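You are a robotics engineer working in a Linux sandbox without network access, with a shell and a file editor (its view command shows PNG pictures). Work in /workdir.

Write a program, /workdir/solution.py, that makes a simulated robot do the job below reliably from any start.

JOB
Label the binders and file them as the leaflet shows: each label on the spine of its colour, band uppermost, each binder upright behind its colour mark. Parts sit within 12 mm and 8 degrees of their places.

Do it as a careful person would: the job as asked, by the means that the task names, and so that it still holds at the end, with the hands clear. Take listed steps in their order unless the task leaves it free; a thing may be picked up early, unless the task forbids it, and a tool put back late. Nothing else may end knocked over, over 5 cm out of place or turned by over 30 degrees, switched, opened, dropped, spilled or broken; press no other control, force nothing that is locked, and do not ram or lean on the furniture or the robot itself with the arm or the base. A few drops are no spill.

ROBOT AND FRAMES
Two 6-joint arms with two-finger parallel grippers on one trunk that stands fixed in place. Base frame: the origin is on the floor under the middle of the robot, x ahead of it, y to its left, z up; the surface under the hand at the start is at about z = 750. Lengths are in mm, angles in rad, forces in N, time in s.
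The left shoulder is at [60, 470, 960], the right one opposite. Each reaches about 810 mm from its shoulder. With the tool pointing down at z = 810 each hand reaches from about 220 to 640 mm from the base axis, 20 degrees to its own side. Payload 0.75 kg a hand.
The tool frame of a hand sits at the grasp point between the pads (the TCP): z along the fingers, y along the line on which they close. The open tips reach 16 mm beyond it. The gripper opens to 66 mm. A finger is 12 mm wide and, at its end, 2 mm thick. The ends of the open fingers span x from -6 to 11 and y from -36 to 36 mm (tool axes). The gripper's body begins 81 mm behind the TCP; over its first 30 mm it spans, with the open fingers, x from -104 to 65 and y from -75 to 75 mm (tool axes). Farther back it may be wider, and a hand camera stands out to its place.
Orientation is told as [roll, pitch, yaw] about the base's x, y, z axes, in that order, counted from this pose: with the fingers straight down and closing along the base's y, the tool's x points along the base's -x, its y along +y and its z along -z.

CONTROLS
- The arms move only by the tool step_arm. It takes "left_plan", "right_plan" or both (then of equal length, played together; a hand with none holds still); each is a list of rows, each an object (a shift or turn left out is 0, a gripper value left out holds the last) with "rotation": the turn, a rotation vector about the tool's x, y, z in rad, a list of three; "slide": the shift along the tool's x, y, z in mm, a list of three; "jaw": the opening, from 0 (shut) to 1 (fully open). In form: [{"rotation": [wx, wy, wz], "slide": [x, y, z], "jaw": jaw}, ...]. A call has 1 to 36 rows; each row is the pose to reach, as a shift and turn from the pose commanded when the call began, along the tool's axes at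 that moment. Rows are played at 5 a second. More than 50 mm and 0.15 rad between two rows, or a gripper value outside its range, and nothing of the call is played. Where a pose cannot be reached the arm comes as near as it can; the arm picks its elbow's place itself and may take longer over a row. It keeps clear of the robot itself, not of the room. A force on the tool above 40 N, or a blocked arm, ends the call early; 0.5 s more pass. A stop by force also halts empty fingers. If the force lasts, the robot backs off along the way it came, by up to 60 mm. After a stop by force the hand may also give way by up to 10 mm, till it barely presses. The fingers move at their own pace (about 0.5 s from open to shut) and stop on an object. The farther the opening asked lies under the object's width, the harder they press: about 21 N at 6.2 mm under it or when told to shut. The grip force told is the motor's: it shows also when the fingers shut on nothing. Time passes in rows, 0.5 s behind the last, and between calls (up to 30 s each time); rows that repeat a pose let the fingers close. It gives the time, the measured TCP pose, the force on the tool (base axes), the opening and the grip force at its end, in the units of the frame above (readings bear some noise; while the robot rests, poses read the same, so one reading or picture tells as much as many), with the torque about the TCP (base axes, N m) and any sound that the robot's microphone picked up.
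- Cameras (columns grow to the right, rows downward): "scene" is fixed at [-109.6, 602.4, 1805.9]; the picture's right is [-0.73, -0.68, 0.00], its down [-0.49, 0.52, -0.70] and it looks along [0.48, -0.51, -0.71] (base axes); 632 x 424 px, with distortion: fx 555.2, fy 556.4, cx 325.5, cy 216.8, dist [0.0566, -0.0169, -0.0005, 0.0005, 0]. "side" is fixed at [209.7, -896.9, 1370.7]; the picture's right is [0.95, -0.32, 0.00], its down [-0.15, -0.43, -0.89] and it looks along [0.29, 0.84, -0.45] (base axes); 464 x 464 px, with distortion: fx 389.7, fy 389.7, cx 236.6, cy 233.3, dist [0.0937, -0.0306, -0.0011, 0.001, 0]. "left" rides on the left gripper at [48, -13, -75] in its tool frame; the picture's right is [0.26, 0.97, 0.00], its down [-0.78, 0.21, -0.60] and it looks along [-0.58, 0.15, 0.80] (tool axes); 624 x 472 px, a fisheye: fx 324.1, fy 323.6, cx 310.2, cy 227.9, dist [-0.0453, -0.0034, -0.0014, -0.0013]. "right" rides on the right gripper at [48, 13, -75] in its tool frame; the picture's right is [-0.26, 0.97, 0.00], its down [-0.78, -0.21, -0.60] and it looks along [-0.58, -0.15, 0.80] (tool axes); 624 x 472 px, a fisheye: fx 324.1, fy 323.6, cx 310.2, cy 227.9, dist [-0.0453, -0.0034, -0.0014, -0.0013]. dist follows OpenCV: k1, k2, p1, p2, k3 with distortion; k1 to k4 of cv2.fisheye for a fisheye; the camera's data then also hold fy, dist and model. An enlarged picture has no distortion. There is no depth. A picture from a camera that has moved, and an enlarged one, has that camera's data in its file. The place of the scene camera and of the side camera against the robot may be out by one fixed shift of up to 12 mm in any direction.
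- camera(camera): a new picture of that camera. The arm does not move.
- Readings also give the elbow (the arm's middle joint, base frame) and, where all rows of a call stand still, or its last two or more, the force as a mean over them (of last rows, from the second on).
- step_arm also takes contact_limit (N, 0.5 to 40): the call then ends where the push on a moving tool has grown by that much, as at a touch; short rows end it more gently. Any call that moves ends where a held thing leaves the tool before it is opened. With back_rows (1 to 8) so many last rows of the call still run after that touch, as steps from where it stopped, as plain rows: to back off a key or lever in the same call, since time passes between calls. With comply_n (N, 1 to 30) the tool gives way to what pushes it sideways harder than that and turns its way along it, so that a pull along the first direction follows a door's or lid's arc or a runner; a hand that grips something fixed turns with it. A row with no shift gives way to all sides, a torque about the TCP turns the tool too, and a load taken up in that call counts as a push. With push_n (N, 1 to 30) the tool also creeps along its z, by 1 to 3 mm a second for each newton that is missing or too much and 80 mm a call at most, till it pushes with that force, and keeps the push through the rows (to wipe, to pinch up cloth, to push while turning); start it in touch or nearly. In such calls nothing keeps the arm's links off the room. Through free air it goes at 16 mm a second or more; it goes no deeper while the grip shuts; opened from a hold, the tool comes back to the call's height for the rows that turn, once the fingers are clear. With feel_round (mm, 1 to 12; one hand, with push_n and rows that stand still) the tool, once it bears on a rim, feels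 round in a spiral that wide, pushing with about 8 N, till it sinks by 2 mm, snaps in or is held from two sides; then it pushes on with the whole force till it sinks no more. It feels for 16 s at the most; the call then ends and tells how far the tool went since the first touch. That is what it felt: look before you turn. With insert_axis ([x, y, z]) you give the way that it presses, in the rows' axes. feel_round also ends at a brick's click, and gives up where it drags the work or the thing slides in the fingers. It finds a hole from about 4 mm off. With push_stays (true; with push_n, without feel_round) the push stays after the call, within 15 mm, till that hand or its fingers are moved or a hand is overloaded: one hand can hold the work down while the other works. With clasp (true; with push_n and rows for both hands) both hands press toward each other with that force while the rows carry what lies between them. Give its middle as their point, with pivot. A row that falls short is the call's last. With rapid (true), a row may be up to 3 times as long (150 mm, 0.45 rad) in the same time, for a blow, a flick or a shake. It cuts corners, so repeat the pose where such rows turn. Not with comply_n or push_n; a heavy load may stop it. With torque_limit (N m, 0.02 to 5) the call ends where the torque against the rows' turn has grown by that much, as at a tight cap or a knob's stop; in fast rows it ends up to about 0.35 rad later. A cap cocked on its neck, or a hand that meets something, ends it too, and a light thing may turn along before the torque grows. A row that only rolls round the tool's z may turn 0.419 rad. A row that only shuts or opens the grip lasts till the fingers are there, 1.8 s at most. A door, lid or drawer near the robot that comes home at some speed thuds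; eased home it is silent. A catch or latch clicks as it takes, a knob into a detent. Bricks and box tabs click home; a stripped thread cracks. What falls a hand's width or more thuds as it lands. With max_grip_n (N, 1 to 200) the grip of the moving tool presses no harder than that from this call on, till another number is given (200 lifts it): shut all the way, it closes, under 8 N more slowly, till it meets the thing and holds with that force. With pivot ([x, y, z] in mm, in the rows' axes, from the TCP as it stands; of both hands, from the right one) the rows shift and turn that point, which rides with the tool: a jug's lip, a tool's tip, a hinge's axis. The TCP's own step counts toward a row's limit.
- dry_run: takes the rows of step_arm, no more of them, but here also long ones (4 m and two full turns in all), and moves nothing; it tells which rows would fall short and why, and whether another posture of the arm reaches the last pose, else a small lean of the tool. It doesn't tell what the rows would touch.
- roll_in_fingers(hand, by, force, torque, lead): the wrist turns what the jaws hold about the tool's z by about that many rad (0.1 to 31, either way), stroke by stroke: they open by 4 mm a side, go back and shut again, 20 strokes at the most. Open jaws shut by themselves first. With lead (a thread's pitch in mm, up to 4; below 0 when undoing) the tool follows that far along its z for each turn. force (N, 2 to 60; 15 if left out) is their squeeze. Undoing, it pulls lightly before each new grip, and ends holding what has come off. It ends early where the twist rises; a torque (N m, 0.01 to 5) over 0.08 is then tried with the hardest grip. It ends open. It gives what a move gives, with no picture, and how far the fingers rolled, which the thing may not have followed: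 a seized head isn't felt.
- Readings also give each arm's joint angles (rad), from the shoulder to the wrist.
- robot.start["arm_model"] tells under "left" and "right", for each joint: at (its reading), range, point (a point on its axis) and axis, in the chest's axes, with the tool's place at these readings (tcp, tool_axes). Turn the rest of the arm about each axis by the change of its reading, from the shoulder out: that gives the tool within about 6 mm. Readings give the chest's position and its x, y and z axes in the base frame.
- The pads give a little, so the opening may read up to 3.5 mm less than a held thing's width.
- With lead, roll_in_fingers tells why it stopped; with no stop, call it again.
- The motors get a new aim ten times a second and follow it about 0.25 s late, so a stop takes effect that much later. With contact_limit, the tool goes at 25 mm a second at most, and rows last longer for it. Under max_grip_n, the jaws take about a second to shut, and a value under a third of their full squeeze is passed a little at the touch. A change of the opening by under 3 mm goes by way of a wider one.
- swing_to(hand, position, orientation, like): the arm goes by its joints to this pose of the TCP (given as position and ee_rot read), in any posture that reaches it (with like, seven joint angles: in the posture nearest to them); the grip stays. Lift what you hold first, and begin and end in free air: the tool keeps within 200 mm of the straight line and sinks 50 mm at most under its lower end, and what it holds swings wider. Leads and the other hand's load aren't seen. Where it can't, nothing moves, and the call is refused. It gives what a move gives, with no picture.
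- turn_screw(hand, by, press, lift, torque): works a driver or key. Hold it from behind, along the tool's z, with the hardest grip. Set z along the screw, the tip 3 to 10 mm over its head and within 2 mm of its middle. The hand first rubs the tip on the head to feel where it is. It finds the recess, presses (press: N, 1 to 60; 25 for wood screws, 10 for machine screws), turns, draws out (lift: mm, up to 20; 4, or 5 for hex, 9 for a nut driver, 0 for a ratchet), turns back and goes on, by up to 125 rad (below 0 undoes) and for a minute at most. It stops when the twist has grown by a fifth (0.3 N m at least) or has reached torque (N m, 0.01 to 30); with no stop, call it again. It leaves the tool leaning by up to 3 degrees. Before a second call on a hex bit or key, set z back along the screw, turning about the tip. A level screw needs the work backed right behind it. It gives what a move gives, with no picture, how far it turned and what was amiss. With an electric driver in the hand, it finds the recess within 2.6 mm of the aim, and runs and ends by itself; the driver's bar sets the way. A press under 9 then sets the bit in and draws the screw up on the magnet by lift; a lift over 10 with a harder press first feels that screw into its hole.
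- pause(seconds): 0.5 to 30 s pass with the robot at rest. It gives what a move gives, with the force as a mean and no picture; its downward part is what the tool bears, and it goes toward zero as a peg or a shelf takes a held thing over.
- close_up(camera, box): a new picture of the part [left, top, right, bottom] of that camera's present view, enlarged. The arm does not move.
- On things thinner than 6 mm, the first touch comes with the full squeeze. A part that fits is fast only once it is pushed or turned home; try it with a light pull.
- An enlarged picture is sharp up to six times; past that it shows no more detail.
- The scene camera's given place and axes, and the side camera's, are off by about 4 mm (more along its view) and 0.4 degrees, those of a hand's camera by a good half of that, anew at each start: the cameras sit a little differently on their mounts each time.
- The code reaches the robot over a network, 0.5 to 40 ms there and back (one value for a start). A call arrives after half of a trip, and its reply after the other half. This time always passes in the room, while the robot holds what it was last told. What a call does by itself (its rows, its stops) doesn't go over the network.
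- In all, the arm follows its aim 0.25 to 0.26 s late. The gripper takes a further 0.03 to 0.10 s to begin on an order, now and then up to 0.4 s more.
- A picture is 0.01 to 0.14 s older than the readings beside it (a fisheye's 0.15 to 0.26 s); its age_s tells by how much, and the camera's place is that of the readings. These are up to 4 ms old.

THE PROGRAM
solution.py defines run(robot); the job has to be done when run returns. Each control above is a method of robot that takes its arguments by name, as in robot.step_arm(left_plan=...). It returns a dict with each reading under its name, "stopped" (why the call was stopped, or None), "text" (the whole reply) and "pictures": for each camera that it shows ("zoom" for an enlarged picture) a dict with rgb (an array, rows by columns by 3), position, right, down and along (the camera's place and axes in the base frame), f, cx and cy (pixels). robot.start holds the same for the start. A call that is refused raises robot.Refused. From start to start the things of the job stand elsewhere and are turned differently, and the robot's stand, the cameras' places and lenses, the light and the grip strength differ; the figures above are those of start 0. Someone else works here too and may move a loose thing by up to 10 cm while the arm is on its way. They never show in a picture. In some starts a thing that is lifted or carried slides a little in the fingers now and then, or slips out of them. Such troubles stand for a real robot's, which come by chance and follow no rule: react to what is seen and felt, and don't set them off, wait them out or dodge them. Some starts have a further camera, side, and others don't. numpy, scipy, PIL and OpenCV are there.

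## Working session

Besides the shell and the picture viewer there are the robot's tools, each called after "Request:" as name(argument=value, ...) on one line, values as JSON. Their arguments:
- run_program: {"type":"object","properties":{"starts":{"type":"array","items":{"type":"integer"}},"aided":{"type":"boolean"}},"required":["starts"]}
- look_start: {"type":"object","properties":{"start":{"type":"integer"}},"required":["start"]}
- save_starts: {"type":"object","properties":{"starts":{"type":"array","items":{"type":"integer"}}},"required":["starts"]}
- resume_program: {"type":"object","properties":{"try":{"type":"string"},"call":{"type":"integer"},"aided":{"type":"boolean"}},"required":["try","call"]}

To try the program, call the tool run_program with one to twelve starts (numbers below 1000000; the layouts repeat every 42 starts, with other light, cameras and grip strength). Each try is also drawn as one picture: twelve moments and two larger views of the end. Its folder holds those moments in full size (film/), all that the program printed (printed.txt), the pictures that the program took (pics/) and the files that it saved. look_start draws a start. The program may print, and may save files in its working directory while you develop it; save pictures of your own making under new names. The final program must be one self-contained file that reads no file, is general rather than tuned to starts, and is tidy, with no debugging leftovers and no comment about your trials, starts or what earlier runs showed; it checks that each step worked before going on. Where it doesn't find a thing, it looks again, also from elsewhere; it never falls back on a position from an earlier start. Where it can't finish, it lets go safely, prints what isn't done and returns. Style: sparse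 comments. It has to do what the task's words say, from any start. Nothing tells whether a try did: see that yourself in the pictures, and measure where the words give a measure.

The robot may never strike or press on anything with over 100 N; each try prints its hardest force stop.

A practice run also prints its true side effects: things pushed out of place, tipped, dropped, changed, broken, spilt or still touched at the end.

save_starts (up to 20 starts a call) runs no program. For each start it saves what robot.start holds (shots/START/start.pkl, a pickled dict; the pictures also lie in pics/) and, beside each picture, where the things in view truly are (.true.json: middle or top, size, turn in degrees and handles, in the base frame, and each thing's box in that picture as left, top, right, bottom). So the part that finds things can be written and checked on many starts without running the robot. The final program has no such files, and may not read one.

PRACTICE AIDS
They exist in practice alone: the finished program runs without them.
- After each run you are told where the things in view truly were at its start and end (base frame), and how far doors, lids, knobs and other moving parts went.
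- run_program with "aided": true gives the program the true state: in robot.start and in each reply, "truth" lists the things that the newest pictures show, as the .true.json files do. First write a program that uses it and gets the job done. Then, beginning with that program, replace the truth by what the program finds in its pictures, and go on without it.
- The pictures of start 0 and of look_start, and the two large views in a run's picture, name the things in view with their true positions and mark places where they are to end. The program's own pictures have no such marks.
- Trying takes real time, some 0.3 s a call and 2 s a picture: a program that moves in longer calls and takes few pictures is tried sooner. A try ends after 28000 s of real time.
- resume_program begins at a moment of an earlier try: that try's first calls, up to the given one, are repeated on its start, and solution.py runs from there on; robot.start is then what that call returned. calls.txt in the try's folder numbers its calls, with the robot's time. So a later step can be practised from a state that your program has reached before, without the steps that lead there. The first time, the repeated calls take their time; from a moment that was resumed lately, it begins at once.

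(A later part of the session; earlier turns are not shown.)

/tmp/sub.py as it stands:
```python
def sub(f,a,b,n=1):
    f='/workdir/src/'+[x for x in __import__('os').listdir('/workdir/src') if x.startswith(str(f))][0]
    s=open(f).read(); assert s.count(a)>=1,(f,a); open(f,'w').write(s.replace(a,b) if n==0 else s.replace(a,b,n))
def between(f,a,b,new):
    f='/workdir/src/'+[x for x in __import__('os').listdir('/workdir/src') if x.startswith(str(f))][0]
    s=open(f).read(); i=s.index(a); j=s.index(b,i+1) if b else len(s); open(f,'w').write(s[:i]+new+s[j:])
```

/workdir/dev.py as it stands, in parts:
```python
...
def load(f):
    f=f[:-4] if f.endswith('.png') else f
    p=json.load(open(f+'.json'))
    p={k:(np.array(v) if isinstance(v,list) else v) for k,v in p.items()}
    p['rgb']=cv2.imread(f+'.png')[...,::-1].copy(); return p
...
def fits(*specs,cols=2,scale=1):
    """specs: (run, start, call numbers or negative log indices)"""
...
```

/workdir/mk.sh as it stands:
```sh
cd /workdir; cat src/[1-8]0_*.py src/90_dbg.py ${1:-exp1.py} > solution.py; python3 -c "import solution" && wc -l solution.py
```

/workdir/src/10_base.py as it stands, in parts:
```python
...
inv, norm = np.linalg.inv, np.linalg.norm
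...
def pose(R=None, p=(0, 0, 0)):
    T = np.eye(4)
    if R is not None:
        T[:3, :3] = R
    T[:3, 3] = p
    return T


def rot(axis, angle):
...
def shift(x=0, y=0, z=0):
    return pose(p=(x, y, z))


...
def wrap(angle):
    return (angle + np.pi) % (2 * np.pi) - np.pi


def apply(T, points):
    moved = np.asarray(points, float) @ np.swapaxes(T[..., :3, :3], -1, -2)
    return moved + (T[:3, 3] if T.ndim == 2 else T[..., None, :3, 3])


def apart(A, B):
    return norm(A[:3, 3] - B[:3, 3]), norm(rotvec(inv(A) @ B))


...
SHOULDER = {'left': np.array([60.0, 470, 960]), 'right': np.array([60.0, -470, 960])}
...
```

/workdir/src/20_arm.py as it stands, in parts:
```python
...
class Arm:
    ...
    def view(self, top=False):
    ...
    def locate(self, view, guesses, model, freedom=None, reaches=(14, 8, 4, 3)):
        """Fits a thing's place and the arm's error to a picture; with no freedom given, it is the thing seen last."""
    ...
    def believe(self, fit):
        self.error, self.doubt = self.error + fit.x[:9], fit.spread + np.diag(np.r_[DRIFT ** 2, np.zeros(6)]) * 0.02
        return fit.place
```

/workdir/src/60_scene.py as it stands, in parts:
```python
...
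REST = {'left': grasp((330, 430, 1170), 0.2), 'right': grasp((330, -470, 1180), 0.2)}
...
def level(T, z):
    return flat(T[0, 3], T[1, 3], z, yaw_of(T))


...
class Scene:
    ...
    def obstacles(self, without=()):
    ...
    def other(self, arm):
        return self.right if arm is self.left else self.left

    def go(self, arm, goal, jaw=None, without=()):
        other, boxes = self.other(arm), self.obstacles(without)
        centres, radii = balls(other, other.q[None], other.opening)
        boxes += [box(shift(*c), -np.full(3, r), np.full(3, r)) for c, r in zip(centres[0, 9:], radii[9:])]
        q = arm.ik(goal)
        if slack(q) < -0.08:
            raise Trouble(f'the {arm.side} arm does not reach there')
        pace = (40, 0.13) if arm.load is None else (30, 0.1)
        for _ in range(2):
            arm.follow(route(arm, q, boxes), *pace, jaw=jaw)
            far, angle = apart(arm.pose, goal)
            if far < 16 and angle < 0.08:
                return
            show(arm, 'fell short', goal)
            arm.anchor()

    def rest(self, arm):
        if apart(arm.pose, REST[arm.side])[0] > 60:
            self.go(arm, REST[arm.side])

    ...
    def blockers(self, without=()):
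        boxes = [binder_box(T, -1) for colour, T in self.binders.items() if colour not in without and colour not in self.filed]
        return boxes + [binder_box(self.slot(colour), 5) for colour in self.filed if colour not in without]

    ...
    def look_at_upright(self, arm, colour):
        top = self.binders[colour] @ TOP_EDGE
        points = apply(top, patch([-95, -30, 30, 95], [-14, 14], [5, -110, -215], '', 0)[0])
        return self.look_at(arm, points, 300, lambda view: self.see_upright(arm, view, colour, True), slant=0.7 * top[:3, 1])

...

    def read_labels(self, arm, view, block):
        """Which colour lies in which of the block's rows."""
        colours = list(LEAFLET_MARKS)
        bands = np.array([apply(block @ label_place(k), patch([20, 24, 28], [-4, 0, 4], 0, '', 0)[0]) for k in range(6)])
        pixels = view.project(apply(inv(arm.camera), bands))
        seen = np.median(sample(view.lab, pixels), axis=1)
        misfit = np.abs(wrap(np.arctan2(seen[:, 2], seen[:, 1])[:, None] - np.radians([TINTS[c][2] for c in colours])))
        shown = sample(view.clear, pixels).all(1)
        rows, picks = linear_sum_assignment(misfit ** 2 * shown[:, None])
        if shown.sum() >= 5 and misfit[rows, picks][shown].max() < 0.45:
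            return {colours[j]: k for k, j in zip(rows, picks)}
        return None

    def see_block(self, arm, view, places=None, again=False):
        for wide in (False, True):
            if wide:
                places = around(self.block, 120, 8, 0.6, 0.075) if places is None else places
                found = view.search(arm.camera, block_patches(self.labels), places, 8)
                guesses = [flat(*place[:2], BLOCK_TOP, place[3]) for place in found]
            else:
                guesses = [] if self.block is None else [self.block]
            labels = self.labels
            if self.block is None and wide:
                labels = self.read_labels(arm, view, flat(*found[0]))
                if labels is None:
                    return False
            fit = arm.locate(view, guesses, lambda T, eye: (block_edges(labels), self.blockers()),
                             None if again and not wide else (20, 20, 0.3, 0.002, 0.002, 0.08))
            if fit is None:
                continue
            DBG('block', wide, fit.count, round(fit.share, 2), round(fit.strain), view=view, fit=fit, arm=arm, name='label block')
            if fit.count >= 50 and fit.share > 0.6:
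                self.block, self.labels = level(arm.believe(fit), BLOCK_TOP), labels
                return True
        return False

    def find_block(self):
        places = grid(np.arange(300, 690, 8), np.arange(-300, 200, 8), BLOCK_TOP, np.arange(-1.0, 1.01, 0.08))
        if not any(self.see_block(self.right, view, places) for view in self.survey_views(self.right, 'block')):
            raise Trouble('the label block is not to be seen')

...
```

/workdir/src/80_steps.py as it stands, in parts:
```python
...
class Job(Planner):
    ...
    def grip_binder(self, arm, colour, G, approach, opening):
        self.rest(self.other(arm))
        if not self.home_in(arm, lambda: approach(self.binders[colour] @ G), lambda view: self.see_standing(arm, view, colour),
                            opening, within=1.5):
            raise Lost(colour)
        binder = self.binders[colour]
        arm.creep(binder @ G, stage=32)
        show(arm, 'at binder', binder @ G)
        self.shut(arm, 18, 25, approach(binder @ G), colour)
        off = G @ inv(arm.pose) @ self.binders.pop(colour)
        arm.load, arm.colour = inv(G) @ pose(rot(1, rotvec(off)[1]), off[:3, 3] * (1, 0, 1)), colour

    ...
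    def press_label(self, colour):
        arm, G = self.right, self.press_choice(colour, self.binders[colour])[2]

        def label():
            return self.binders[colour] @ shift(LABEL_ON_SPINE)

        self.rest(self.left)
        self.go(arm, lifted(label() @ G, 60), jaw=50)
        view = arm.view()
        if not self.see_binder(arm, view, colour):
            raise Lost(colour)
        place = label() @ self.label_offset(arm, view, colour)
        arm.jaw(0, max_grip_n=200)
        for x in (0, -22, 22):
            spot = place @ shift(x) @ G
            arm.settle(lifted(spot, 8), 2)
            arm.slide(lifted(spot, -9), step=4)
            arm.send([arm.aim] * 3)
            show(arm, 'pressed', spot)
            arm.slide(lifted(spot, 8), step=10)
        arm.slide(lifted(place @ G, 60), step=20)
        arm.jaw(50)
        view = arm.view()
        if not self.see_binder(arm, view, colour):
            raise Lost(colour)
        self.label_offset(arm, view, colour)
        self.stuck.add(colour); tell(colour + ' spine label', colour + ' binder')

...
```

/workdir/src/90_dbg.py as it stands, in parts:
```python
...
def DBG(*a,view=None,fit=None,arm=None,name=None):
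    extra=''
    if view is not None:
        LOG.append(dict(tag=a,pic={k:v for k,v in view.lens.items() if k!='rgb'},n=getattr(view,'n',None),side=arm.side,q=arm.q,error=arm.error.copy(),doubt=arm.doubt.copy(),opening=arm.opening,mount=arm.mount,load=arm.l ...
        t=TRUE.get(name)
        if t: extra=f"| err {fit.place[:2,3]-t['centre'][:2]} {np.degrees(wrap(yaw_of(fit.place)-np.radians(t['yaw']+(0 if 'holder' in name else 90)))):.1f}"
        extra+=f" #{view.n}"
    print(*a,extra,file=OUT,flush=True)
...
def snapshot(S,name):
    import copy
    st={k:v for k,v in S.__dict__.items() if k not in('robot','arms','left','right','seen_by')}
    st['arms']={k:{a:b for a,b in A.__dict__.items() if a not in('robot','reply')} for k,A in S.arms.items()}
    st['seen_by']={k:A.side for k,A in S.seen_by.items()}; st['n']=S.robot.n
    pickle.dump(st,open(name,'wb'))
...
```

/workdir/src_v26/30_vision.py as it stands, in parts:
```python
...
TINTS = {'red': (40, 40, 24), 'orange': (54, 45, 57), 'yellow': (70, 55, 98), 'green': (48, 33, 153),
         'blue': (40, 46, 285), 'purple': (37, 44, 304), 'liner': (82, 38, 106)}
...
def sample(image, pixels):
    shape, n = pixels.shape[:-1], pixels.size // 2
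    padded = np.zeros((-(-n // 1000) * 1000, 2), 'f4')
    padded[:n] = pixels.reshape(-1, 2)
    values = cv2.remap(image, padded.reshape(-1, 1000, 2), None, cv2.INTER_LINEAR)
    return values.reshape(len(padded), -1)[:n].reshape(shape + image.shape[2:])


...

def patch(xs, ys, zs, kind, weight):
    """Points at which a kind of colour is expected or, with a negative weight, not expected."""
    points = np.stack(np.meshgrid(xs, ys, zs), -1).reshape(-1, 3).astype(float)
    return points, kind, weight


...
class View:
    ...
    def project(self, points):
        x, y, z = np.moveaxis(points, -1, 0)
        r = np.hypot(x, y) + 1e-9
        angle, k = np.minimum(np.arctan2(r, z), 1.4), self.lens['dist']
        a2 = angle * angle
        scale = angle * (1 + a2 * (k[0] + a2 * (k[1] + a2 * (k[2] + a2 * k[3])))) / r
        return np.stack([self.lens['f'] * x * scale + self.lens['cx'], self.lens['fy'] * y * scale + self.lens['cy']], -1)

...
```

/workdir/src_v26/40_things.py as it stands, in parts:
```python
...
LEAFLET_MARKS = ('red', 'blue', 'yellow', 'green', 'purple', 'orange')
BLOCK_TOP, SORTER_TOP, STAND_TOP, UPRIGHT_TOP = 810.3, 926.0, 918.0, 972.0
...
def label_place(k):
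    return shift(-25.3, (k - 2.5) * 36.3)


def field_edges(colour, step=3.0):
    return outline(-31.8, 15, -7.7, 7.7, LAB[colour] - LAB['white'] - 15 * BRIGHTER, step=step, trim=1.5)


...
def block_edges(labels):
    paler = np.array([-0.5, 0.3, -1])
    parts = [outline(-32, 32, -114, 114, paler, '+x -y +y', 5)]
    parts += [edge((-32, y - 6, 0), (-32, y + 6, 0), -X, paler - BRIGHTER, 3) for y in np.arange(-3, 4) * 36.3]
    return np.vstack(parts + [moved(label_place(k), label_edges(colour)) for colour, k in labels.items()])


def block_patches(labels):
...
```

Request:
run_program(starts=[6,14,16,22,24,27,28,11,29,33], aided=true)

```text
start 6: the program ran to its end; ended at 55 s after 40 calls; force stops 0; side effects: none; picture: runs/029_start6/film.png
truly, at the start (base frame, mm): binder holder middle [590.0, -308.0, 845.0], turned 128.0 degrees; red binder middle [464.0, 322.0, 842.0], turned -85.0 degrees; red spine label middle [543.0, 53.0, 810.0], turned -121.0 degrees; blue binder middle [451.0, 453.0, 842.0], turned -85.0 degrees; blue spine label middle [488.0, -40.0, 810.0], turned -121.0 degrees; yellow binder middle [472.0, 234.0, 842.0], turned -85.0 degrees; yellow spine label middle [561.0, 84.0, 810.0], turned -121.0 degrees; green binder middle [456.0, 409.0, 842.0], turned -85.0 degrees; green spine label middle [470.0, -71.0, 810.0], turned -121.0 degrees; purple binder middle [468.0, 278.0, 842.0], turned -85.0 degrees; purple spine label middle [525.0, 22.0, 810.0], turned -121.0 degrees; orange binder middle [460.0, 366.0, 842.0], turned -85.0 degrees; orange spine label middle [506.0, -9.0, 810.0], turned -121.0 degrees; label block middle [537.0, -6.0, 780.0], turned -121.0 degrees; leaflet middle [709.0, 62.0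, 889.0], turned -89.0 degrees; slotted sorter middle [462.0, 344.0, 775.0], turned -85.0 degrees
truly, at the end (base frame, mm): binder holder middle [590.0, -308.0, 845.0], turned 128.0 degrees; red binder middle [338.0, 288.0, 864.0], turned -76.0 degrees; red spine label middle [543.0, 53.0, 810.0], turned -121.0 degrees; blue binder middle [452.0, 453.0, 842.0], turned -85.0 degrees; blue spine label middle [488.0, -40.0, 810.0], turned -121.0 degrees; yellow binder middle [472.0, 234.0, 842.0], turned -85.0 degrees; yellow spine label middle [561.0, 84.0, 810.0], turned -121.0 degrees; green binder middle [456.0, 409.0, 842.0], turned -85.0 degrees; green spine label middle [470.0, -71.0, 810.0], turned -121.0 degrees; purple binder middle [512.0, 277.0, 843.0], turned -85.0 degrees; purple spine label middle [525.0, 22.0, 810.0], turned -121.0 degrees; orange binder middle [460.0, 365.0, 842.0], turned -85.0 degrees; orange spine label middle [506.0, -9.0, 810.0], turned -121.0 degrees; slotted sorter middle [462.0, 344.0, 775.0], turned -85.0 degrees
truly, parts that move: clip box lid turns from 0 (shut) to 150 (open) degrees: -0 at the start, -0 to -0 on the way, -0 at the end
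! 40 the red binder slipped out of the fingers bring>set_down>go>follow>send>check_hold
FAILED AttributeError("Can't get local object 'run.<locals>.recover'") ['work', 'note', 'snapshot']

start 14: the program ran to its end; ended at 63 s after 47 calls; force stops 0; side effects: none; picture: runs/029_start14/film.png
truly, at the start (base frame, mm): binder holder middle [523.0, -378.0, 845.0], turned -24.0 degrees; red binder middle [461.0, 332.0, 842.0], turned -82.0 degrees; red spine label middle [528.0, 51.0, 810.0], turned -75.0 degrees; blue binder middle [444.0, 463.0, 842.0], turned -82.0 degrees; blue spine label middle [556.0, -54.0, 810.0], turned -75.0 degrees; yellow binder middle [473.0, 245.0, 842.0], turned -82.0 degrees; yellow spine label middle [519.0, 85.0, 810.0], turned -75.0 degrees; green binder middle [450.0, 419.0, 842.0], turned -82.0 degrees; green spine label middle [566.0, -89.0, 810.0], turned -75.0 degrees; purple binder middle [467.0, 288.0, 842.0], turned -82.0 degrees; purple spine label middle [538.0, 16.0, 810.0], turned -75.0 degrees; orange binder middle [455.0, 376.0, 842.0], turned -82.0 degrees; orange spine label middle [547.0, -19.0, 810.0], turned -75.0 degrees; slotted sorter middle [458.0, 354.0, 775.0], turned -82.0 degrees; label block middle [567.0, 5.0, 780.0], turned -75.0 degrees; leaflet middle [709.0, 39.0, 889.0], turned -88.0 degrees
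truly, at the end (base frame, mm): binder holder middle [523.0, -378.0, 845.0], turned -24.0 degrees; red binder middle [461.0, 332.0, 842.0], turned -82.0 degrees; red spine label middle [528.0, 51.0, 810.0], turned -75.0 degrees; blue binder middle [444.0, 463.0, 842.0], turned -82.0 degrees; blue spine label middle [556.0, -54.0, 810.0], turned -75.0 degrees; yellow binder middle [473.0, 245.0, 842.0], turned -82.0 degrees; yellow spine label middle [519.0, 85.0, 810.0], turned -75.0 degrees; green binder middle [450.0, 419.0, 842.0], turned -82.0 degrees; green spine label middle [566.0, -89.0, 810.0], turned -75.0 degrees; purple binder middle [467.0, 288.0, 842.0], turned -82.0 degrees; purple spine label middle [538.0, 16.0, 810.0], turned -75.0 degrees; orange binder middle [319.0, 61.0, 761.0], turned 172.0 degrees; orange spine label middle [547.0, -19.0, 810.0], turned -75.0 degrees; label block middle [567.0, 5.0, 780.0], turned -75.0 degrees; leaflet middle [709.0, 39.0, 889.0], turned -88.0 degrees; slotted sorter middle [458.0, 354.0, 775.0], turned -82.0 degrees
! 47 the orange binder slipped out of the fingers bring>set_down>go>follow>send>check_hold
FAILED AttributeError("Can't get local object 'run.<locals>.recover'") ['work', 'note', 'snapshot']

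start 16: the program ran to its end; ended at 67 s after 47 calls; force stops 0; side effects: none; picture: runs/029_start16/film.png
truly, at the start (base frame, mm): binder holder middle [455.0, -419.0, 845.0], turned -165.0 degrees; red binder middle [432.0, 245.0, 842.0], turned -92.0 degrees; red spine label middle [565.0, 6.0, 810.0], turned -104.0 degrees; blue binder middle [437.0, 377.0, 842.0], turned -92.0 degrees; blue spine label middle [540.0, -99.0, 810.0], turned -104.0 degrees; yellow binder middle [429.0, 157.0, 842.0], turned -92.0 degrees; yellow spine label middle [574.0, 41.0, 810.0], turned -104.0 degrees; green binder middle [435.0, 333.0, 842.0], turned -92.0 degrees; green spine label middle [531.0, -134.0, 810.0], turned -104.0 degrees; purple binder middle [430.0, 201.0, 842.0], turned -92.0 degrees; purple spine label middle [557.0, -29.0, 810.0], turned -104.0 degrees; orange binder middle [434.0, 289.0, 842.0], turned -92.0 degrees; orange spine label middle [548.0, -64.0, 810.0], turned -104.0 degrees; slotted sorter middle [433.0, 267.0, 775.0], turned -92.0 degrees; label block middle [577.0, -53.0, 780.0], turned -104.0 degrees; leaflet middle [721.0, -98.0, 889.0], turned -92.0 degrees
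truly, at the end (base frame, mm): binder holder middle [455.0, -419.0, 845.0], turned -165.0 degrees; red binder middle [274.0, 50.0, 834.0], turned -167.0 degrees; red spine label middle [565.0, 6.0, 810.0], turned -104.0 degrees; blue binder middle [437.0, 377.0, 842.0], turned -92.0 degrees; blue spine label middle [540.0, -99.0, 810.0], turned -104.0 degrees; yellow binder middle [429.0, 157.0, 842.0], turned -92.0 degrees; yellow spine label middle [574.0, 41.0, 810.0], turned -104.0 degrees; green binder middle [435.0, 333.0, 842.0], turned -92.0 degrees; green spine label middle [531.0, -134.0, 810.0], turned -104.0 degrees; purple binder middle [430.0, 201.0, 842.0], turned -92.0 degrees; purple spine label middle [557.0, -29.0, 810.0], turned -104.0 degrees; orange binder middle [434.0, 289.0, 842.0], turned -92.0 degrees; orange spine label middle [548.0, -64.0, 810.0], turned -104.0 degrees; label block middle [577.0, -53.0, 780.0], turned -104.0 degrees; slotted sorter middle [433.0, 267.0, 775.0], turned -92.0 degrees
! 47 the red binder slipped out of the fingers bring>set_down>go>follow>send>check_hold
FAILED AttributeError("Can't get local object 'run.<locals>.recover'") ['work', 'note', 'snapshot']

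start 22: the program ran to its end; ended at 61 s after 44 calls; force stops 0; side effects: none; picture: runs/029_start22/film.png
truly, at the start (base frame, mm): binder holder middle [560.0, -332.0, 845.0], turned -114.0 degrees; red binder middle [439.0, 362.0, 842.0], turned -81.0 degrees; red spine label middle [521.0, 107.0, 810.0], turned -126.0 degrees; blue binder middle [418.0, 493.0, 842.0], turned -81.0 degrees; blue spine label middle [458.0, 19.0, 810.0], turned -126.0 degrees; yellow binder middle [453.0, 276.0, 842.0], turned -81.0 degrees; yellow spine label middle [542.0, 136.0, 810.0], turned -126.0 degrees; green binder middle [425.0, 449.0, 842.0], turned -81.0 degrees; green spine label middle [437.0, -10.0, 810.0], turned -126.0 degrees; purple binder middle [446.0, 319.0, 842.0], turned -81.0 degrees; purple spine label middle [500.0, 77.0, 810.0], turned -126.0 degrees; orange binder middle [432.0, 406.0, 842.0], turned -81.0 degrees; orange spine label middle [479.0, 48.0, 810.0], turned -126.0 degrees; label block middle [510.0, 48.0, 780.0], turned -126.0 degrees; slotted sorter middle [435.0, 384.0, 775.0], turned -81.0 degrees; leaflet middle [698.0, 89.0, 889.0], turned -85.0 degrees
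truly, at the end (base frame, mm): binder holder middle [560.0, -332.0, 845.0], turned -114.0 degrees; red binder middle [377.0, 353.0, 842.0], turned -82.0 degrees; red spine label middle [521.0, 107.0, 810.0], turned -126.0 degrees; blue binder middle [418.0, 493.0, 842.0], turned -81.0 degrees; blue spine label middle [458.0, 19.0, 810.0], turned -126.0 degrees; yellow binder middle [453.0, 276.0, 842.0], turned -81.0 degrees; yellow spine label middle [542.0, 136.0, 810.0], turned -126.0 degrees; green binder middle [425.0, 449.0, 842.0], turned -81.0 degrees; green spine label middle [437.0, -10.0, 810.0], turned -126.0 degrees; purple binder middle [446.0, 319.0, 842.0], turned -81.0 degrees; purple spine label middle [500.0, 77.0, 810.0], turned -126.0 degrees; orange binder middle [432.0, 406.0, 842.0], turned -81.0 degrees; orange spine label middle [479.0, 48.0, 810.0], turned -126.0 degrees
truly, parts that move: clip box lid turns from 0 (shut) to 150 (open) degrees: -0 at the start, -0 to -0 on the way, -0 at the end
! 44 the red binder slipped out of the fingers bring>set_down>go>follow>send>check_hold
FAILED AttributeError("Can't get local object 'run.<locals>.recover'") ['work', 'note', 'snapshot']

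start 24: the program ran to its end; ended at 73 s after 54 calls; force stops 0; side effects: none; picture: runs/029_start24/film.png
truly, at the start (base frame, mm): binder holder middle [525.0, -432.0, 845.0], turned -80.0 degrees; red binder middle [504.0, 212.0, 842.0], turned -96.0 degrees; red spine label middle [384.0, -1.0, 810.0], turned -98.0 degrees; blue binder middle [517.0, 344.0, 842.0], turned -96.0 degrees; blue spine label middle [368.0, -108.0, 810.0], turned -98.0 degrees; yellow binder middle [496.0, 125.0, 842.0], turned -96.0 degrees; yellow spine label middle [389.0, 35.0, 810.0], turned -98.0 degrees; green binder middle [513.0, 300.0, 842.0], turned -96.0 degrees; green spine label middle [363.0, -143.0, 810.0], turned -98.0 degrees; purple binder middle [500.0, 169.0, 842.0], turned -96.0 degrees; purple spine label middle [379.0, -36.0, 810.0], turned -98.0 degrees; orange binder middle [509.0, 256.0, 842.0], turned -96.0 degrees; orange spine label middle [374.0, -72.0, 810.0], turned -98.0 degrees; thumb cap middle [450.0, 740.0, 758.0], turned -90.0 degrees; lower shell middle [460.0, 553.0, 760.0], turned -90.0 degrees; label block middle [401.0, -58.0, 780.0], turned -98.0 degrees
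truly, at the end (base frame, mm): binder holder middle [525.0, -432.0, 845.0], turned -80.0 degrees; red binder middle [504.0, 212.0, 842.0], turned -96.0 degrees; red spine label middle [384.0, -1.0, 810.0], turned -98.0 degrees; blue binder middle [517.0, 344.0, 842.0], turned -96.0 degrees; blue spine label middle [368.0, -108.0, 810.0], turned -98.0 degrees; yellow binder middle [496.0, 125.0, 842.0], turned -96.0 degrees; yellow spine label middle [389.0, 35.0, 810.0], turned -98.0 degrees; green binder middle [513.0, 300.0, 842.0], turned -96.0 degrees; green spine label middle [363.0, -143.0, 810.0], turned -98.0 degrees; purple binder middle [500.0, 169.0, 842.0], turned -96.0 degrees; purple spine label middle [379.0, -36.0, 810.0], turned -98.0 degrees; orange binder middle [257.0, -141.0, 834.0], turned -167.0 degrees; orange spine label middle [374.0, -72.0, 810.0], turned -98.0 degrees; label block middle [401.0, -58.0, 780.0], turned -98.0 degrees; slotted sorter middle [507.0, 234.0, 775.0], turned -96.0 degrees; leaflet middle [719.0, -100.0, 889.0], turned -100.0 degrees
! 54 the block is not where it was take_label
FAILED AttributeError("Can't get local object 'run.<locals>.recover'") ['work', 'note', 'snapshot']

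start 27: the program ran to its end; ended at 183 s after 134 calls; force stops 0; side effects: none; picture: runs/029_start27/film.png
truly, at the start (base frame, mm): binder holder middle [494.0, -303.0, 845.0], turned -68.0 degrees; red binder middle [491.0, 279.0, 842.0], turned -71.0 degrees; red spine label middle [405.0, 43.0, 810.0], turned -91.0 degrees; blue binder middle [448.0, 404.0, 842.0], turned -71.0 degrees; blue spine label middle [404.0, -65.0, 810.0], turned -91.0 degrees; yellow binder middle [519.0, 196.0, 842.0], turned -71.0 degrees; yellow spine label middle [406.0, 79.0, 810.0], turned -91.0 degrees; green binder middle [462.0, 362.0, 842.0], turned -71.0 degrees; green spine label middle [403.0, -101.0, 810.0], turned -91.0 degrees; purple binder middle [505.0, 237.0, 842.0], turned -71.0 degrees; purple spine label middle [405.0, 7.0, 810.0], turned -91.0 degrees; orange binder middle [476.0, 320.0, 842.0], turned -71.0 degrees; orange spine label middle [404.0, -29.0, 810.0], turned -91.0 degrees; label block middle [430.0, -12.0, 780.0], turned -91.0 degrees; slotted sorter middle [483.0, 300.0, 775.0], turned -71.0 degrees; leaflet middle [700.0, 36.0, 889.0], turned -89.0 degrees
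truly, at the end (base frame, mm): binder holder middle [494.0, -303.0, 845.0], turned -68.0 degrees; red binder middle [491.0, 279.0, 842.0], turned -71.0 degrees; red spine label middle [405.0, 43.0, 810.0], turned -91.0 degrees; blue binder middle [448.0, 404.0, 842.0], turned -71.0 degrees; blue spine label middle [404.0, -65.0, 810.0], turned -91.0 degrees; yellow binder middle [519.0, 196.0, 842.0], turned -71.0 degrees; yellow spine label middle [406.0, 79.0, 810.0], turned -91.0 degrees; green binder middle [462.0, 362.0, 842.0], turned -71.0 degrees; green spine label middle [403.0, -101.0, 810.0], turned -91.0 degrees; purple binder middle [505.0, 237.0, 842.0], turned -71.0 degrees; purple spine label middle [405.0, 7.0, 810.0], turned -91.0 degrees; orange binder middle [333.0, -496.0, 761.0], turned 116.0 degrees; orange spine label middle [244.0, -468.0, 762.0], turned 47.0 degrees
! 134 the orange binder slipped out of the fingers file>look_past_binder>go>follow>send>check_hold
FAILED AttributeError("Can't get local object 'run.<locals>.recover'") ['work', 'note', 'snapshot']

start 28: the program ran to its end; ended at 183 s after 127 calls; force stops 0; side effects: none; picture: runs/029_start28/film.png
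truly, at the start (base frame, mm): binder holder middle [471.0, -312.0, 845.0], turned -1.0 degrees; red binder middle [486.0, 367.0, 842.0], turned -89.0 degrees; red spine label middle [388.0, 89.0, 810.0], turned -61.0 degrees; blue binder middle [483.0, 499.0, 842.0], turned -89.0 degrees; blue spine label middle [440.0, -6.0, 810.0], turned -61.0 degrees; yellow binder middle [488.0, 279.0, 842.0], turned -89.0 degrees; yellow spine label middle [371.0, 120.0, 810.0], turned -61.0 degrees; green binder middle [484.0, 455.0, 842.0], turned -89.0 degrees; green spine label middle [457.0, -38.0, 810.0], turned -61.0 degrees; purple binder middle [487.0, 323.0, 842.0], turned -89.0 degrees; purple spine label middle [405.0, 57.0, 810.0], turned -61.0 degrees; orange binder middle [485.0, 411.0, 842.0], turned -89.0 degrees; orange spine label middle [423.0, 25.0, 810.0], turned -61.0 degrees; label block middle [436.0, 53.0, 780.0], turned -61.0 degrees; slotted sorter middle [485.0, 389.0, 775.0], turned -89.0 degrees; leaflet middle [702.0, 57.0, 889.0], turned -90.0 degrees
truly, at the end (base frame, mm): binder holder middle [479.0, -367.0, 845.0], turned -15.0 degrees; red binder middle [486.0, 367.0, 842.0], turned -89.0 degrees; red spine label middle [388.0, 89.0, 810.0], turned -61.0 degrees; blue binder middle [483.0, 499.0, 842.0], turned -89.0 degrees; blue spine label middle [440.0, -6.0, 810.0], turned -61.0 degrees; yellow binder middle [488.0, 279.0, 842.0], turned -89.0 degrees; yellow spine label middle [371.0, 120.0, 810.0], turned -61.0 degrees; green binder middle [484.0, 455.0, 842.0], turned -89.0 degrees; green spine label middle [457.0, -38.0, 810.0], turned -61.0 degrees; purple binder middle [487.0, 323.0, 842.0], turned -89.0 degrees;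 purple spine label middle [405.0, 57.0, 810.0], turned -61.0 degrees; orange binder middle [383.0, -678.0, 834.0], turned -15.0 degrees; orange spine label middle [374.0, -714.0, 750.0], turned -14.0 degrees; paper cup middle [675.0, -568.0, 803.0], turned 90.0 degrees; metal spacer middle [779.0, -727.0, 896.0], turned 90.0 degrees; slotted sorter middle [485.0, 389.0, 775.0], turned -89.0 degrees
! 127 the orange binder slipped out of the fingers file>look_past_binder>go>follow>send>check_hold
FAILED AttributeError("Can't get local object 'run.<locals>.recover'") ['work', 'note', 'snapshot']

start 11: the program ran to its end; ended at 165 s after 123 calls; force stops 0; side effects: none; picture: runs/029_start11/film.png
truly, at the start (base frame, mm): binder holder middle [592.0, -436.0, 845.0], turned 87.0 degrees; red binder middle [521.0, 241.0, 842.0], turned -90.0 degrees; red spine label middle [536.0, -17.0, 810.0], turned -126.0 degrees; blue binder middle [522.0, 373.0, 842.0], turned -90.0 degrees; blue spine label middle [472.0, -104.0, 810.0], turned -126.0 degrees; yellow binder middle [521.0, 153.0, 842.0], turned -90.0 degrees; yellow spine label middle [558.0, 12.0, 810.0], turned -126.0 degrees; green binder middle [522.0, 329.0, 842.0], turned -90.0 degrees; green spine label middle [451.0, -133.0, 810.0], turned -126.0 degrees; purple binder middle [521.0, 197.0, 842.0], turned -90.0 degrees; purple spine label middle [515.0, -46.0, 810.0], turned -126.0 degrees; orange binder middle [522.0, 285.0, 842.0], turned -90.0 degrees; orange spine label middle [493.0, -75.0, 810.0], turned -126.0 degrees; slotted sorter middle [522.0, 263.0, 775.0], turned -90.0 degrees; label block middle [525.0, -76.0, 780.0], turned -126.0 degrees; leaflet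 middle [705.0, -27.0, 889.0], turned -92.0 degrees
truly, at the end (base frame, mm): binder holder middle [586.0, -437.0, 845.0], turned 88.0 degrees; red binder middle [521.0, 241.0, 842.0], turned -90.0 degrees; red spine label middle [536.0, -17.0, 810.0], turned -126.0 degrees; blue binder middle [522.0, 373.0, 842.0], turned -90.0 degrees; blue spine label middle [472.0, -104.0, 810.0], turned -126.0 degrees; yellow binder middle [521.0, 153.0, 842.0], turned -90.0 degrees; yellow spine label middle [558.0, 12.0, 810.0], turned -126.0 degrees; green binder middle [522.0, 329.0, 842.0], turned -90.0 degrees; green spine label middle [451.0, -133.0, 810.0], turned -126.0 degrees; purple binder middle [521.0, 197.0, 842.0], turned -90.0 degrees; purple spine label middle [515.0, -46.0, 810.0], turned -126.0 degrees; orange binder middle [609.0, -344.0, 886.0], turned 88.0 degrees; orange spine label middle [679.0, -347.0, 946.0], turned 88.0 degrees; lower shell middle [460.0, 554.0, 760.0], turned -90.0 degrees
truly, parts that move: clip box lid turns from 0 (shut) to 150 (open) degrees: -0 at the start, -0 to -0 on the way, -0 at the end
! 123 the orange binder slipped out of the fingers file>home_in>go>follow>send>check_hold
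FAILED AttributeError("Can't get local object 'run.<locals>.recover'") ['work', 'note', 'snapshot']

start 29: the program ran to its end; ended at 104 s after 71 calls; force stops 0; side effects: none; picture: runs/029_start29/film.png
truly, at the start (base frame, mm): binder holder middle [527.0, -385.0, 845.0], turned -49.0 degrees; red binder middle [465.0, 201.0, 842.0], turned -113.0 degrees; red spine label middle [503.0, -30.0, 810.0], turned -109.0 degrees; blue binder middle [517.0, 322.0, 842.0], turned -113.0 degrees; blue spine label middle [468.0, -133.0, 810.0], turned -109.0 degrees; yellow binder middle [431.0, 120.0, 842.0], turned -113.0 degrees; yellow spine label middle [515.0, 4.0, 810.0], turned -109.0 degrees; green binder middle [500.0, 282.0, 842.0], turned -113.0 degrees; green spine label middle [456.0, -167.0, 810.0], turned -109.0 degrees; purple binder middle [448.0, 160.0, 842.0], turned -113.0 degrees; purple spine label middle [491.0, -64.0, 810.0], turned -109.0 degrees; orange binder middle [482.0, 241.0, 842.0], turned -113.0 degrees; orange spine label middle [480.0, -99.0, 810.0], turned -109.0 degrees; slotted sorter middle [474.0, 221.0, 775.0], turned -113.0 degrees; label block middle [510.0, -90.0, 780.0], turned -109.0 degrees
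truly, at the end (base frame, mm): binder holder middle [527.0, -385.0, 845.0], turned -49.0 degrees; red binder middle [465.0, 201.0, 842.0], turned -113.0 degrees; red spine label middle [503.0, -30.0, 810.0], turned -109.0 degrees; blue binder middle [517.0, 322.0, 842.0], turned -113.0 degrees; blue spine label middle [468.0, -133.0, 810.0], turned -109.0 degrees; yellow binder middle [431.0, 120.0, 842.0], turned -113.0 degrees; yellow spine label middle [515.0, 4.0, 810.0], turned -109.0 degrees; green binder middle [500.0, 282.0, 842.0], turned -113.0 degrees; green spine label middle [456.0, -167.0, 810.0], turned -109.0 degrees; purple binder middle [448.0, 160.0, 842.0], turned -113.0 degrees; purple spine label middle [491.0, -64.0, 810.0], turned -109.0 degrees; orange binder middle [278.0, -62.0, 834.0], turned -167.0 degrees; orange spine label middle [372.0, -86.0, 750.0], turned -143.0 degrees; label block middle [510.0, -90.0, 780.0], turned -109.0 degrees; slotted sorter middle [474.0, 221.0, 775.0], turned -113.0 degrees; leaflet middle [757.0, -89.0, 889.0], turned -88.0 degrees
! 71 the orange label slipped out of the fingers lay_label>home_in>go>follow>send>check_hold
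FAILED AttributeError("Can't get local object 'run.<locals>.recover'") ['work', 'note', 'snapshot']

start 33: the program ran to its end; ended at 64 s after 45 calls; force stops 0; side effects: none; picture: runs/029_start33/film.png
truly, at the start (base frame, mm): binder holder middle [602.0, -410.0, 845.0], turned -121.0 degrees; red binder middle [487.0, 256.0, 842.0], turned -101.0 degrees; red spine label middle [503.0, 42.0, 810.0], turned -126.0 degrees; blue binder middle [513.0, 386.0, 842.0], turned -101.0 degrees; blue spine label middle [439.0, -46.0, 810.0], turned -126.0 degrees; yellow binder middle [470.0, 170.0, 842.0], turned -101.0 degrees; yellow spine label middle [524.0, 71.0, 810.0], turned -126.0 degrees; green binder middle [504.0, 343.0, 842.0], turned -101.0 degrees; green spine label middle [418.0, -75.0, 810.0], turned -126.0 degrees; purple binder middle [478.0, 213.0, 842.0], turned -101.0 degrees; purple spine label middle [482.0, 13.0, 810.0], turned -126.0 degrees; orange binder middle [496.0, 299.0, 842.0], turned -101.0 degrees; orange spine label middle [461.0, -17.0, 810.0], turned -126.0 degrees; label block middle [492.0, -17.0, 780.0], turned -126.0 degrees; leaflet middle [689.0, -43.0, 889.0], turned -87.0 degrees; slotted sorter middle [491.0, 278.0, 775.0], turned -101.0 degrees
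truly, at the end (base frame, mm): binder holder middle [602.0, -410.0, 845.0], turned -121.0 degrees; red binder middle [309.0, 68.0, 761.0], turned 68.0 degrees; red spine label middle [503.0, 42.0, 810.0], turned -126.0 degrees; blue binder middle [513.0, 386.0, 842.0], turned -101.0 degrees; blue spine label middle [439.0, -45.0, 810.0], turned -126.0 degrees; yellow binder middle [469.0, 169.0, 842.0], turned -101.0 degrees; yellow spine label middle [524.0, 71.0, 810.0], turned -126.0 degrees; green binder middle [504.0, 343.0, 842.0], turned -101.0 degrees; green spine label middle [418.0, -75.0, 810.0], turned -126.0 degrees; purple binder middle [478.0, 213.0, 842.0], turned -101.0 degrees; purple spine label middle [482.0, 13.0, 810.0], turned -126.0 degrees; orange binder middle [496.0, 299.0, 842.0], turned -101.0 degrees; orange spine label middle [461.0, -16.0, 810.0], turned -126.0 degrees; label block middle [492.0, -17.0, 780.0], turned -126.0 degrees; slotted sorter middle [491.0, 278.0, 775.0], turned -101.0 degrees; leaflet middle [689.0, -43.0, 889.0], turned -87.0 degrees
! 45 the red binder slipped out of the fingers bring>set_down>go>follow>send>check_hold
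FAILED AttributeError("Can't get local object 'run.<locals>.recover'") ['work', 'note', 'snapshot']
```

```bash
cd /workdir; tail -22 runs/029_start24/dbg.txt | head -16 | cut -c1-200; cat > /tmp/a.py <<'EOF'
exec(open('/workdir/plan_dev.py').read())
L=pickle.load(open('runs/029_start24/log.pkl','rb'))
ns=sorted({e['n'] for e in L})[-2:]
fits((29,24,*ns))
EOF
python3 /tmp/a.py; grep -h "fell short" runs/029*/dbg.txt
```

```text
    ~~~~~~~~~~~~~~~^^^^^^^^
  File "solution.py", line 1531, in take_label
    raise Lost('block')
<run_path>.Lost: the block is not where it was

During handling of the above exception, another exception occurred:

Traceback (most recent call last):
  File "solution.py", line 1785, in run
    try: S.work()
         ~~~~~~^^
  File "solution.py", line 1701, in work
    note(self, trouble)
    ~~~~^^^^^^^^^^^^^^^
  File "solution.py", line 1759, in note
    snapshot(S,f'state{S.robot.n}.pkl')
fell short l 32.1 [ 446.7   41.1 1000. ] e [120.7 135.8  59.3] 151.8 F [10.  -9.2  0.5] o 65.9 0.0  ['left hand out of reach, approached as far as the arm can: row 2 (row 2: the arm would meet the other arm; short by 6.0 mm and 0.07 rad)'] 
fell short l 34.2 [446.4  44.3 998.9] e [120.5 139.   58.3] 150.3 F [ 3.2 -1.7 -1.9] o 65.9 0.1  ['left hand out of reach, approached as far as the arm can: row 1 (row 1: the arm would meet the other arm; short by 8.0 mm and 0.087 rad)'] 
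```

View /workdir/v/a.png

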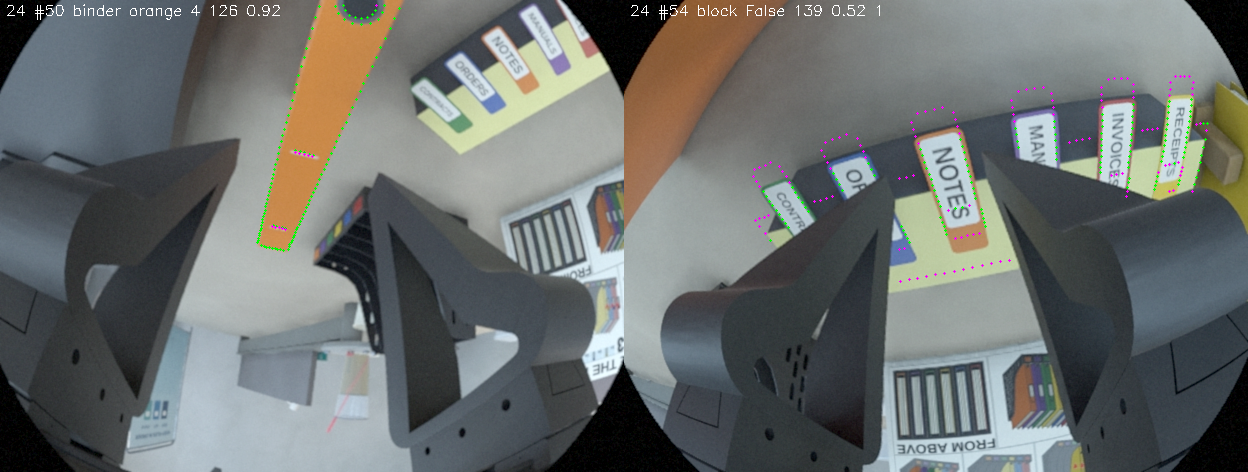

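```bash
cd /workdir; grep -E "^block|^error" runs/029_start24/dbg.txt | cut -c1-200; python3 - <<'EOF'
exec(open('/tmp/sub.py').read())
between(60,"    def see_block(","    def find_block",'''    def see_block(self, arm, view, places=None, again=False):
        """Looks for the label block; again means that it was the last thing that this arm saw."""
        for guesses, doubt in self.guesses(arm, view, 'block', self.block, block_patches(self.labels), places):
            labels = self.labels if self.block is not None else self.read_colours(arm, view, guesses[0] @ BANDS)
            fit = labels is not None and arm.locate(view, guesses, lambda T, eye: (block_edges(labels), self.blockers()),
                                                    None if again and doubt < 5 else (20, 20, 0.3, 0.002, 0.002, 0.08))
            if not fit:
                continue
            DBG('block', doubt, fit.count, round(fit.share, 2), round(fit.strain), view=view, fit=fit, arm=arm, name='label block')
            if fit.count >= 50 and fit.share > 0.65:
                self.block, self.labels, self.seen_by['block'] = level(arm.believe(fit), BLOCK_TOP), labels, arm
                return True
        return False

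''')
between(60,"    def read_labels(","    def see_block(",'''    def read_colours(self, arm, view, places):
        """Which colour shows at which of six places."""
        colours = list(LEAFLET_MARKS)
        pixels = view.project(apply(inv(arm.camera) @ places, patch([-4, 0, 4], [-4, 0, 4], 0)[0]))
        seen = np.median(sample(view.lab, pixels), axis=1)
        misfit = np.abs(wrap(np.arctan2(seen[:, 2], seen[:, 1])[:, None] - np.radians([TINTS[c][2] for c in colours])))
        shown = sample(view.clear, pixels).all(1) & (norm(seen[:, 1:], axis=1) > 8)
        rows, picks = linear_sum_assignment(misfit ** 2 * shown[:, None])
        if shown.sum() >= 5 and misfit[rows, picks][shown].max() < 0.45:
            return {colours[j]: k for k, j in zip(rows, picks)}
        return None

''')
sub(30,"def patch(xs, ys, zs, kind, weight):","def patch(xs, ys, zs, kind=None, weight=0):")
sub(60,", '', 0)[0]",")[0]",0)
sub(40,"""def field_edges(""","""BANDS = np.array([label_place(k) @ shift(24) for k in range(6)])
MARKS = np.array([pose(rot(0, np.pi / 2), ((k - 2.5) * 37, -92, 22)) for k in range(6)])


def field_edges(""")
sub(60,"""        other, boxes = self.other(arm), self.obstacles(without)
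""","""        other = self.other(arm)
        if goal is not REST[arm.side] and not other.colour:
            self.rest(other)
        boxes = self.obstacles(without)
""")
sub(60,"""        if apart(arm.pose, REST[arm.side])[0] > 60:
            self.go(arm, REST[arm.side])""","""        if arm.pose[1, 3] * np.sign(SHOULDER[arm.side][1]) < 300 or arm.pose[2, 3] < 1060:
            self.go(arm, REST[arm.side])""")
sub(80,"        self.rest(self.other(arm))\n","",0)
sub(80,"        self.rest(self.left)\n","",0)
sub(90,"if k not in('robot','arms','left','right','seen_by')}","if k not in('robot','arms','left','right','seen_by') and not callable(v)}")
EOF
sed -i 's/^    S.binders\[.ghost.\].*$//' exp_drop.py; bash mk.sh exp_drop.py
```

```text
block True 415 1.0 1 | err [  8.9 -10.7] -4.7 #14
block False 403 0.97 5 | err [5.7 0.5] -0.8 #17
error right [ -5.6  -5.2   2.6   9.5 -28.3 -73.8  -0.   -0.6   0.5] 10.919051533712278 
block False 122 0.3 1 | err [-4.4  8.2] 1.1 #26
block True 415 1.0 3 | err [-4.5 -2.1] -1.8 #26
block False 415 1.0 1 | err [-4.7 -2.6] -1.4 #29
error left [-21.3   6.4  -3.   54.9  12.5   6.9  -0.2   0.1  -0.4] 12.248760860140122 
block False 139 0.52 1 | err [-4.6  0.6] -0.9 #54
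block True 136 0.57 1 | err [10.2 35.4] -1.2 #54
1784 solution.py
```

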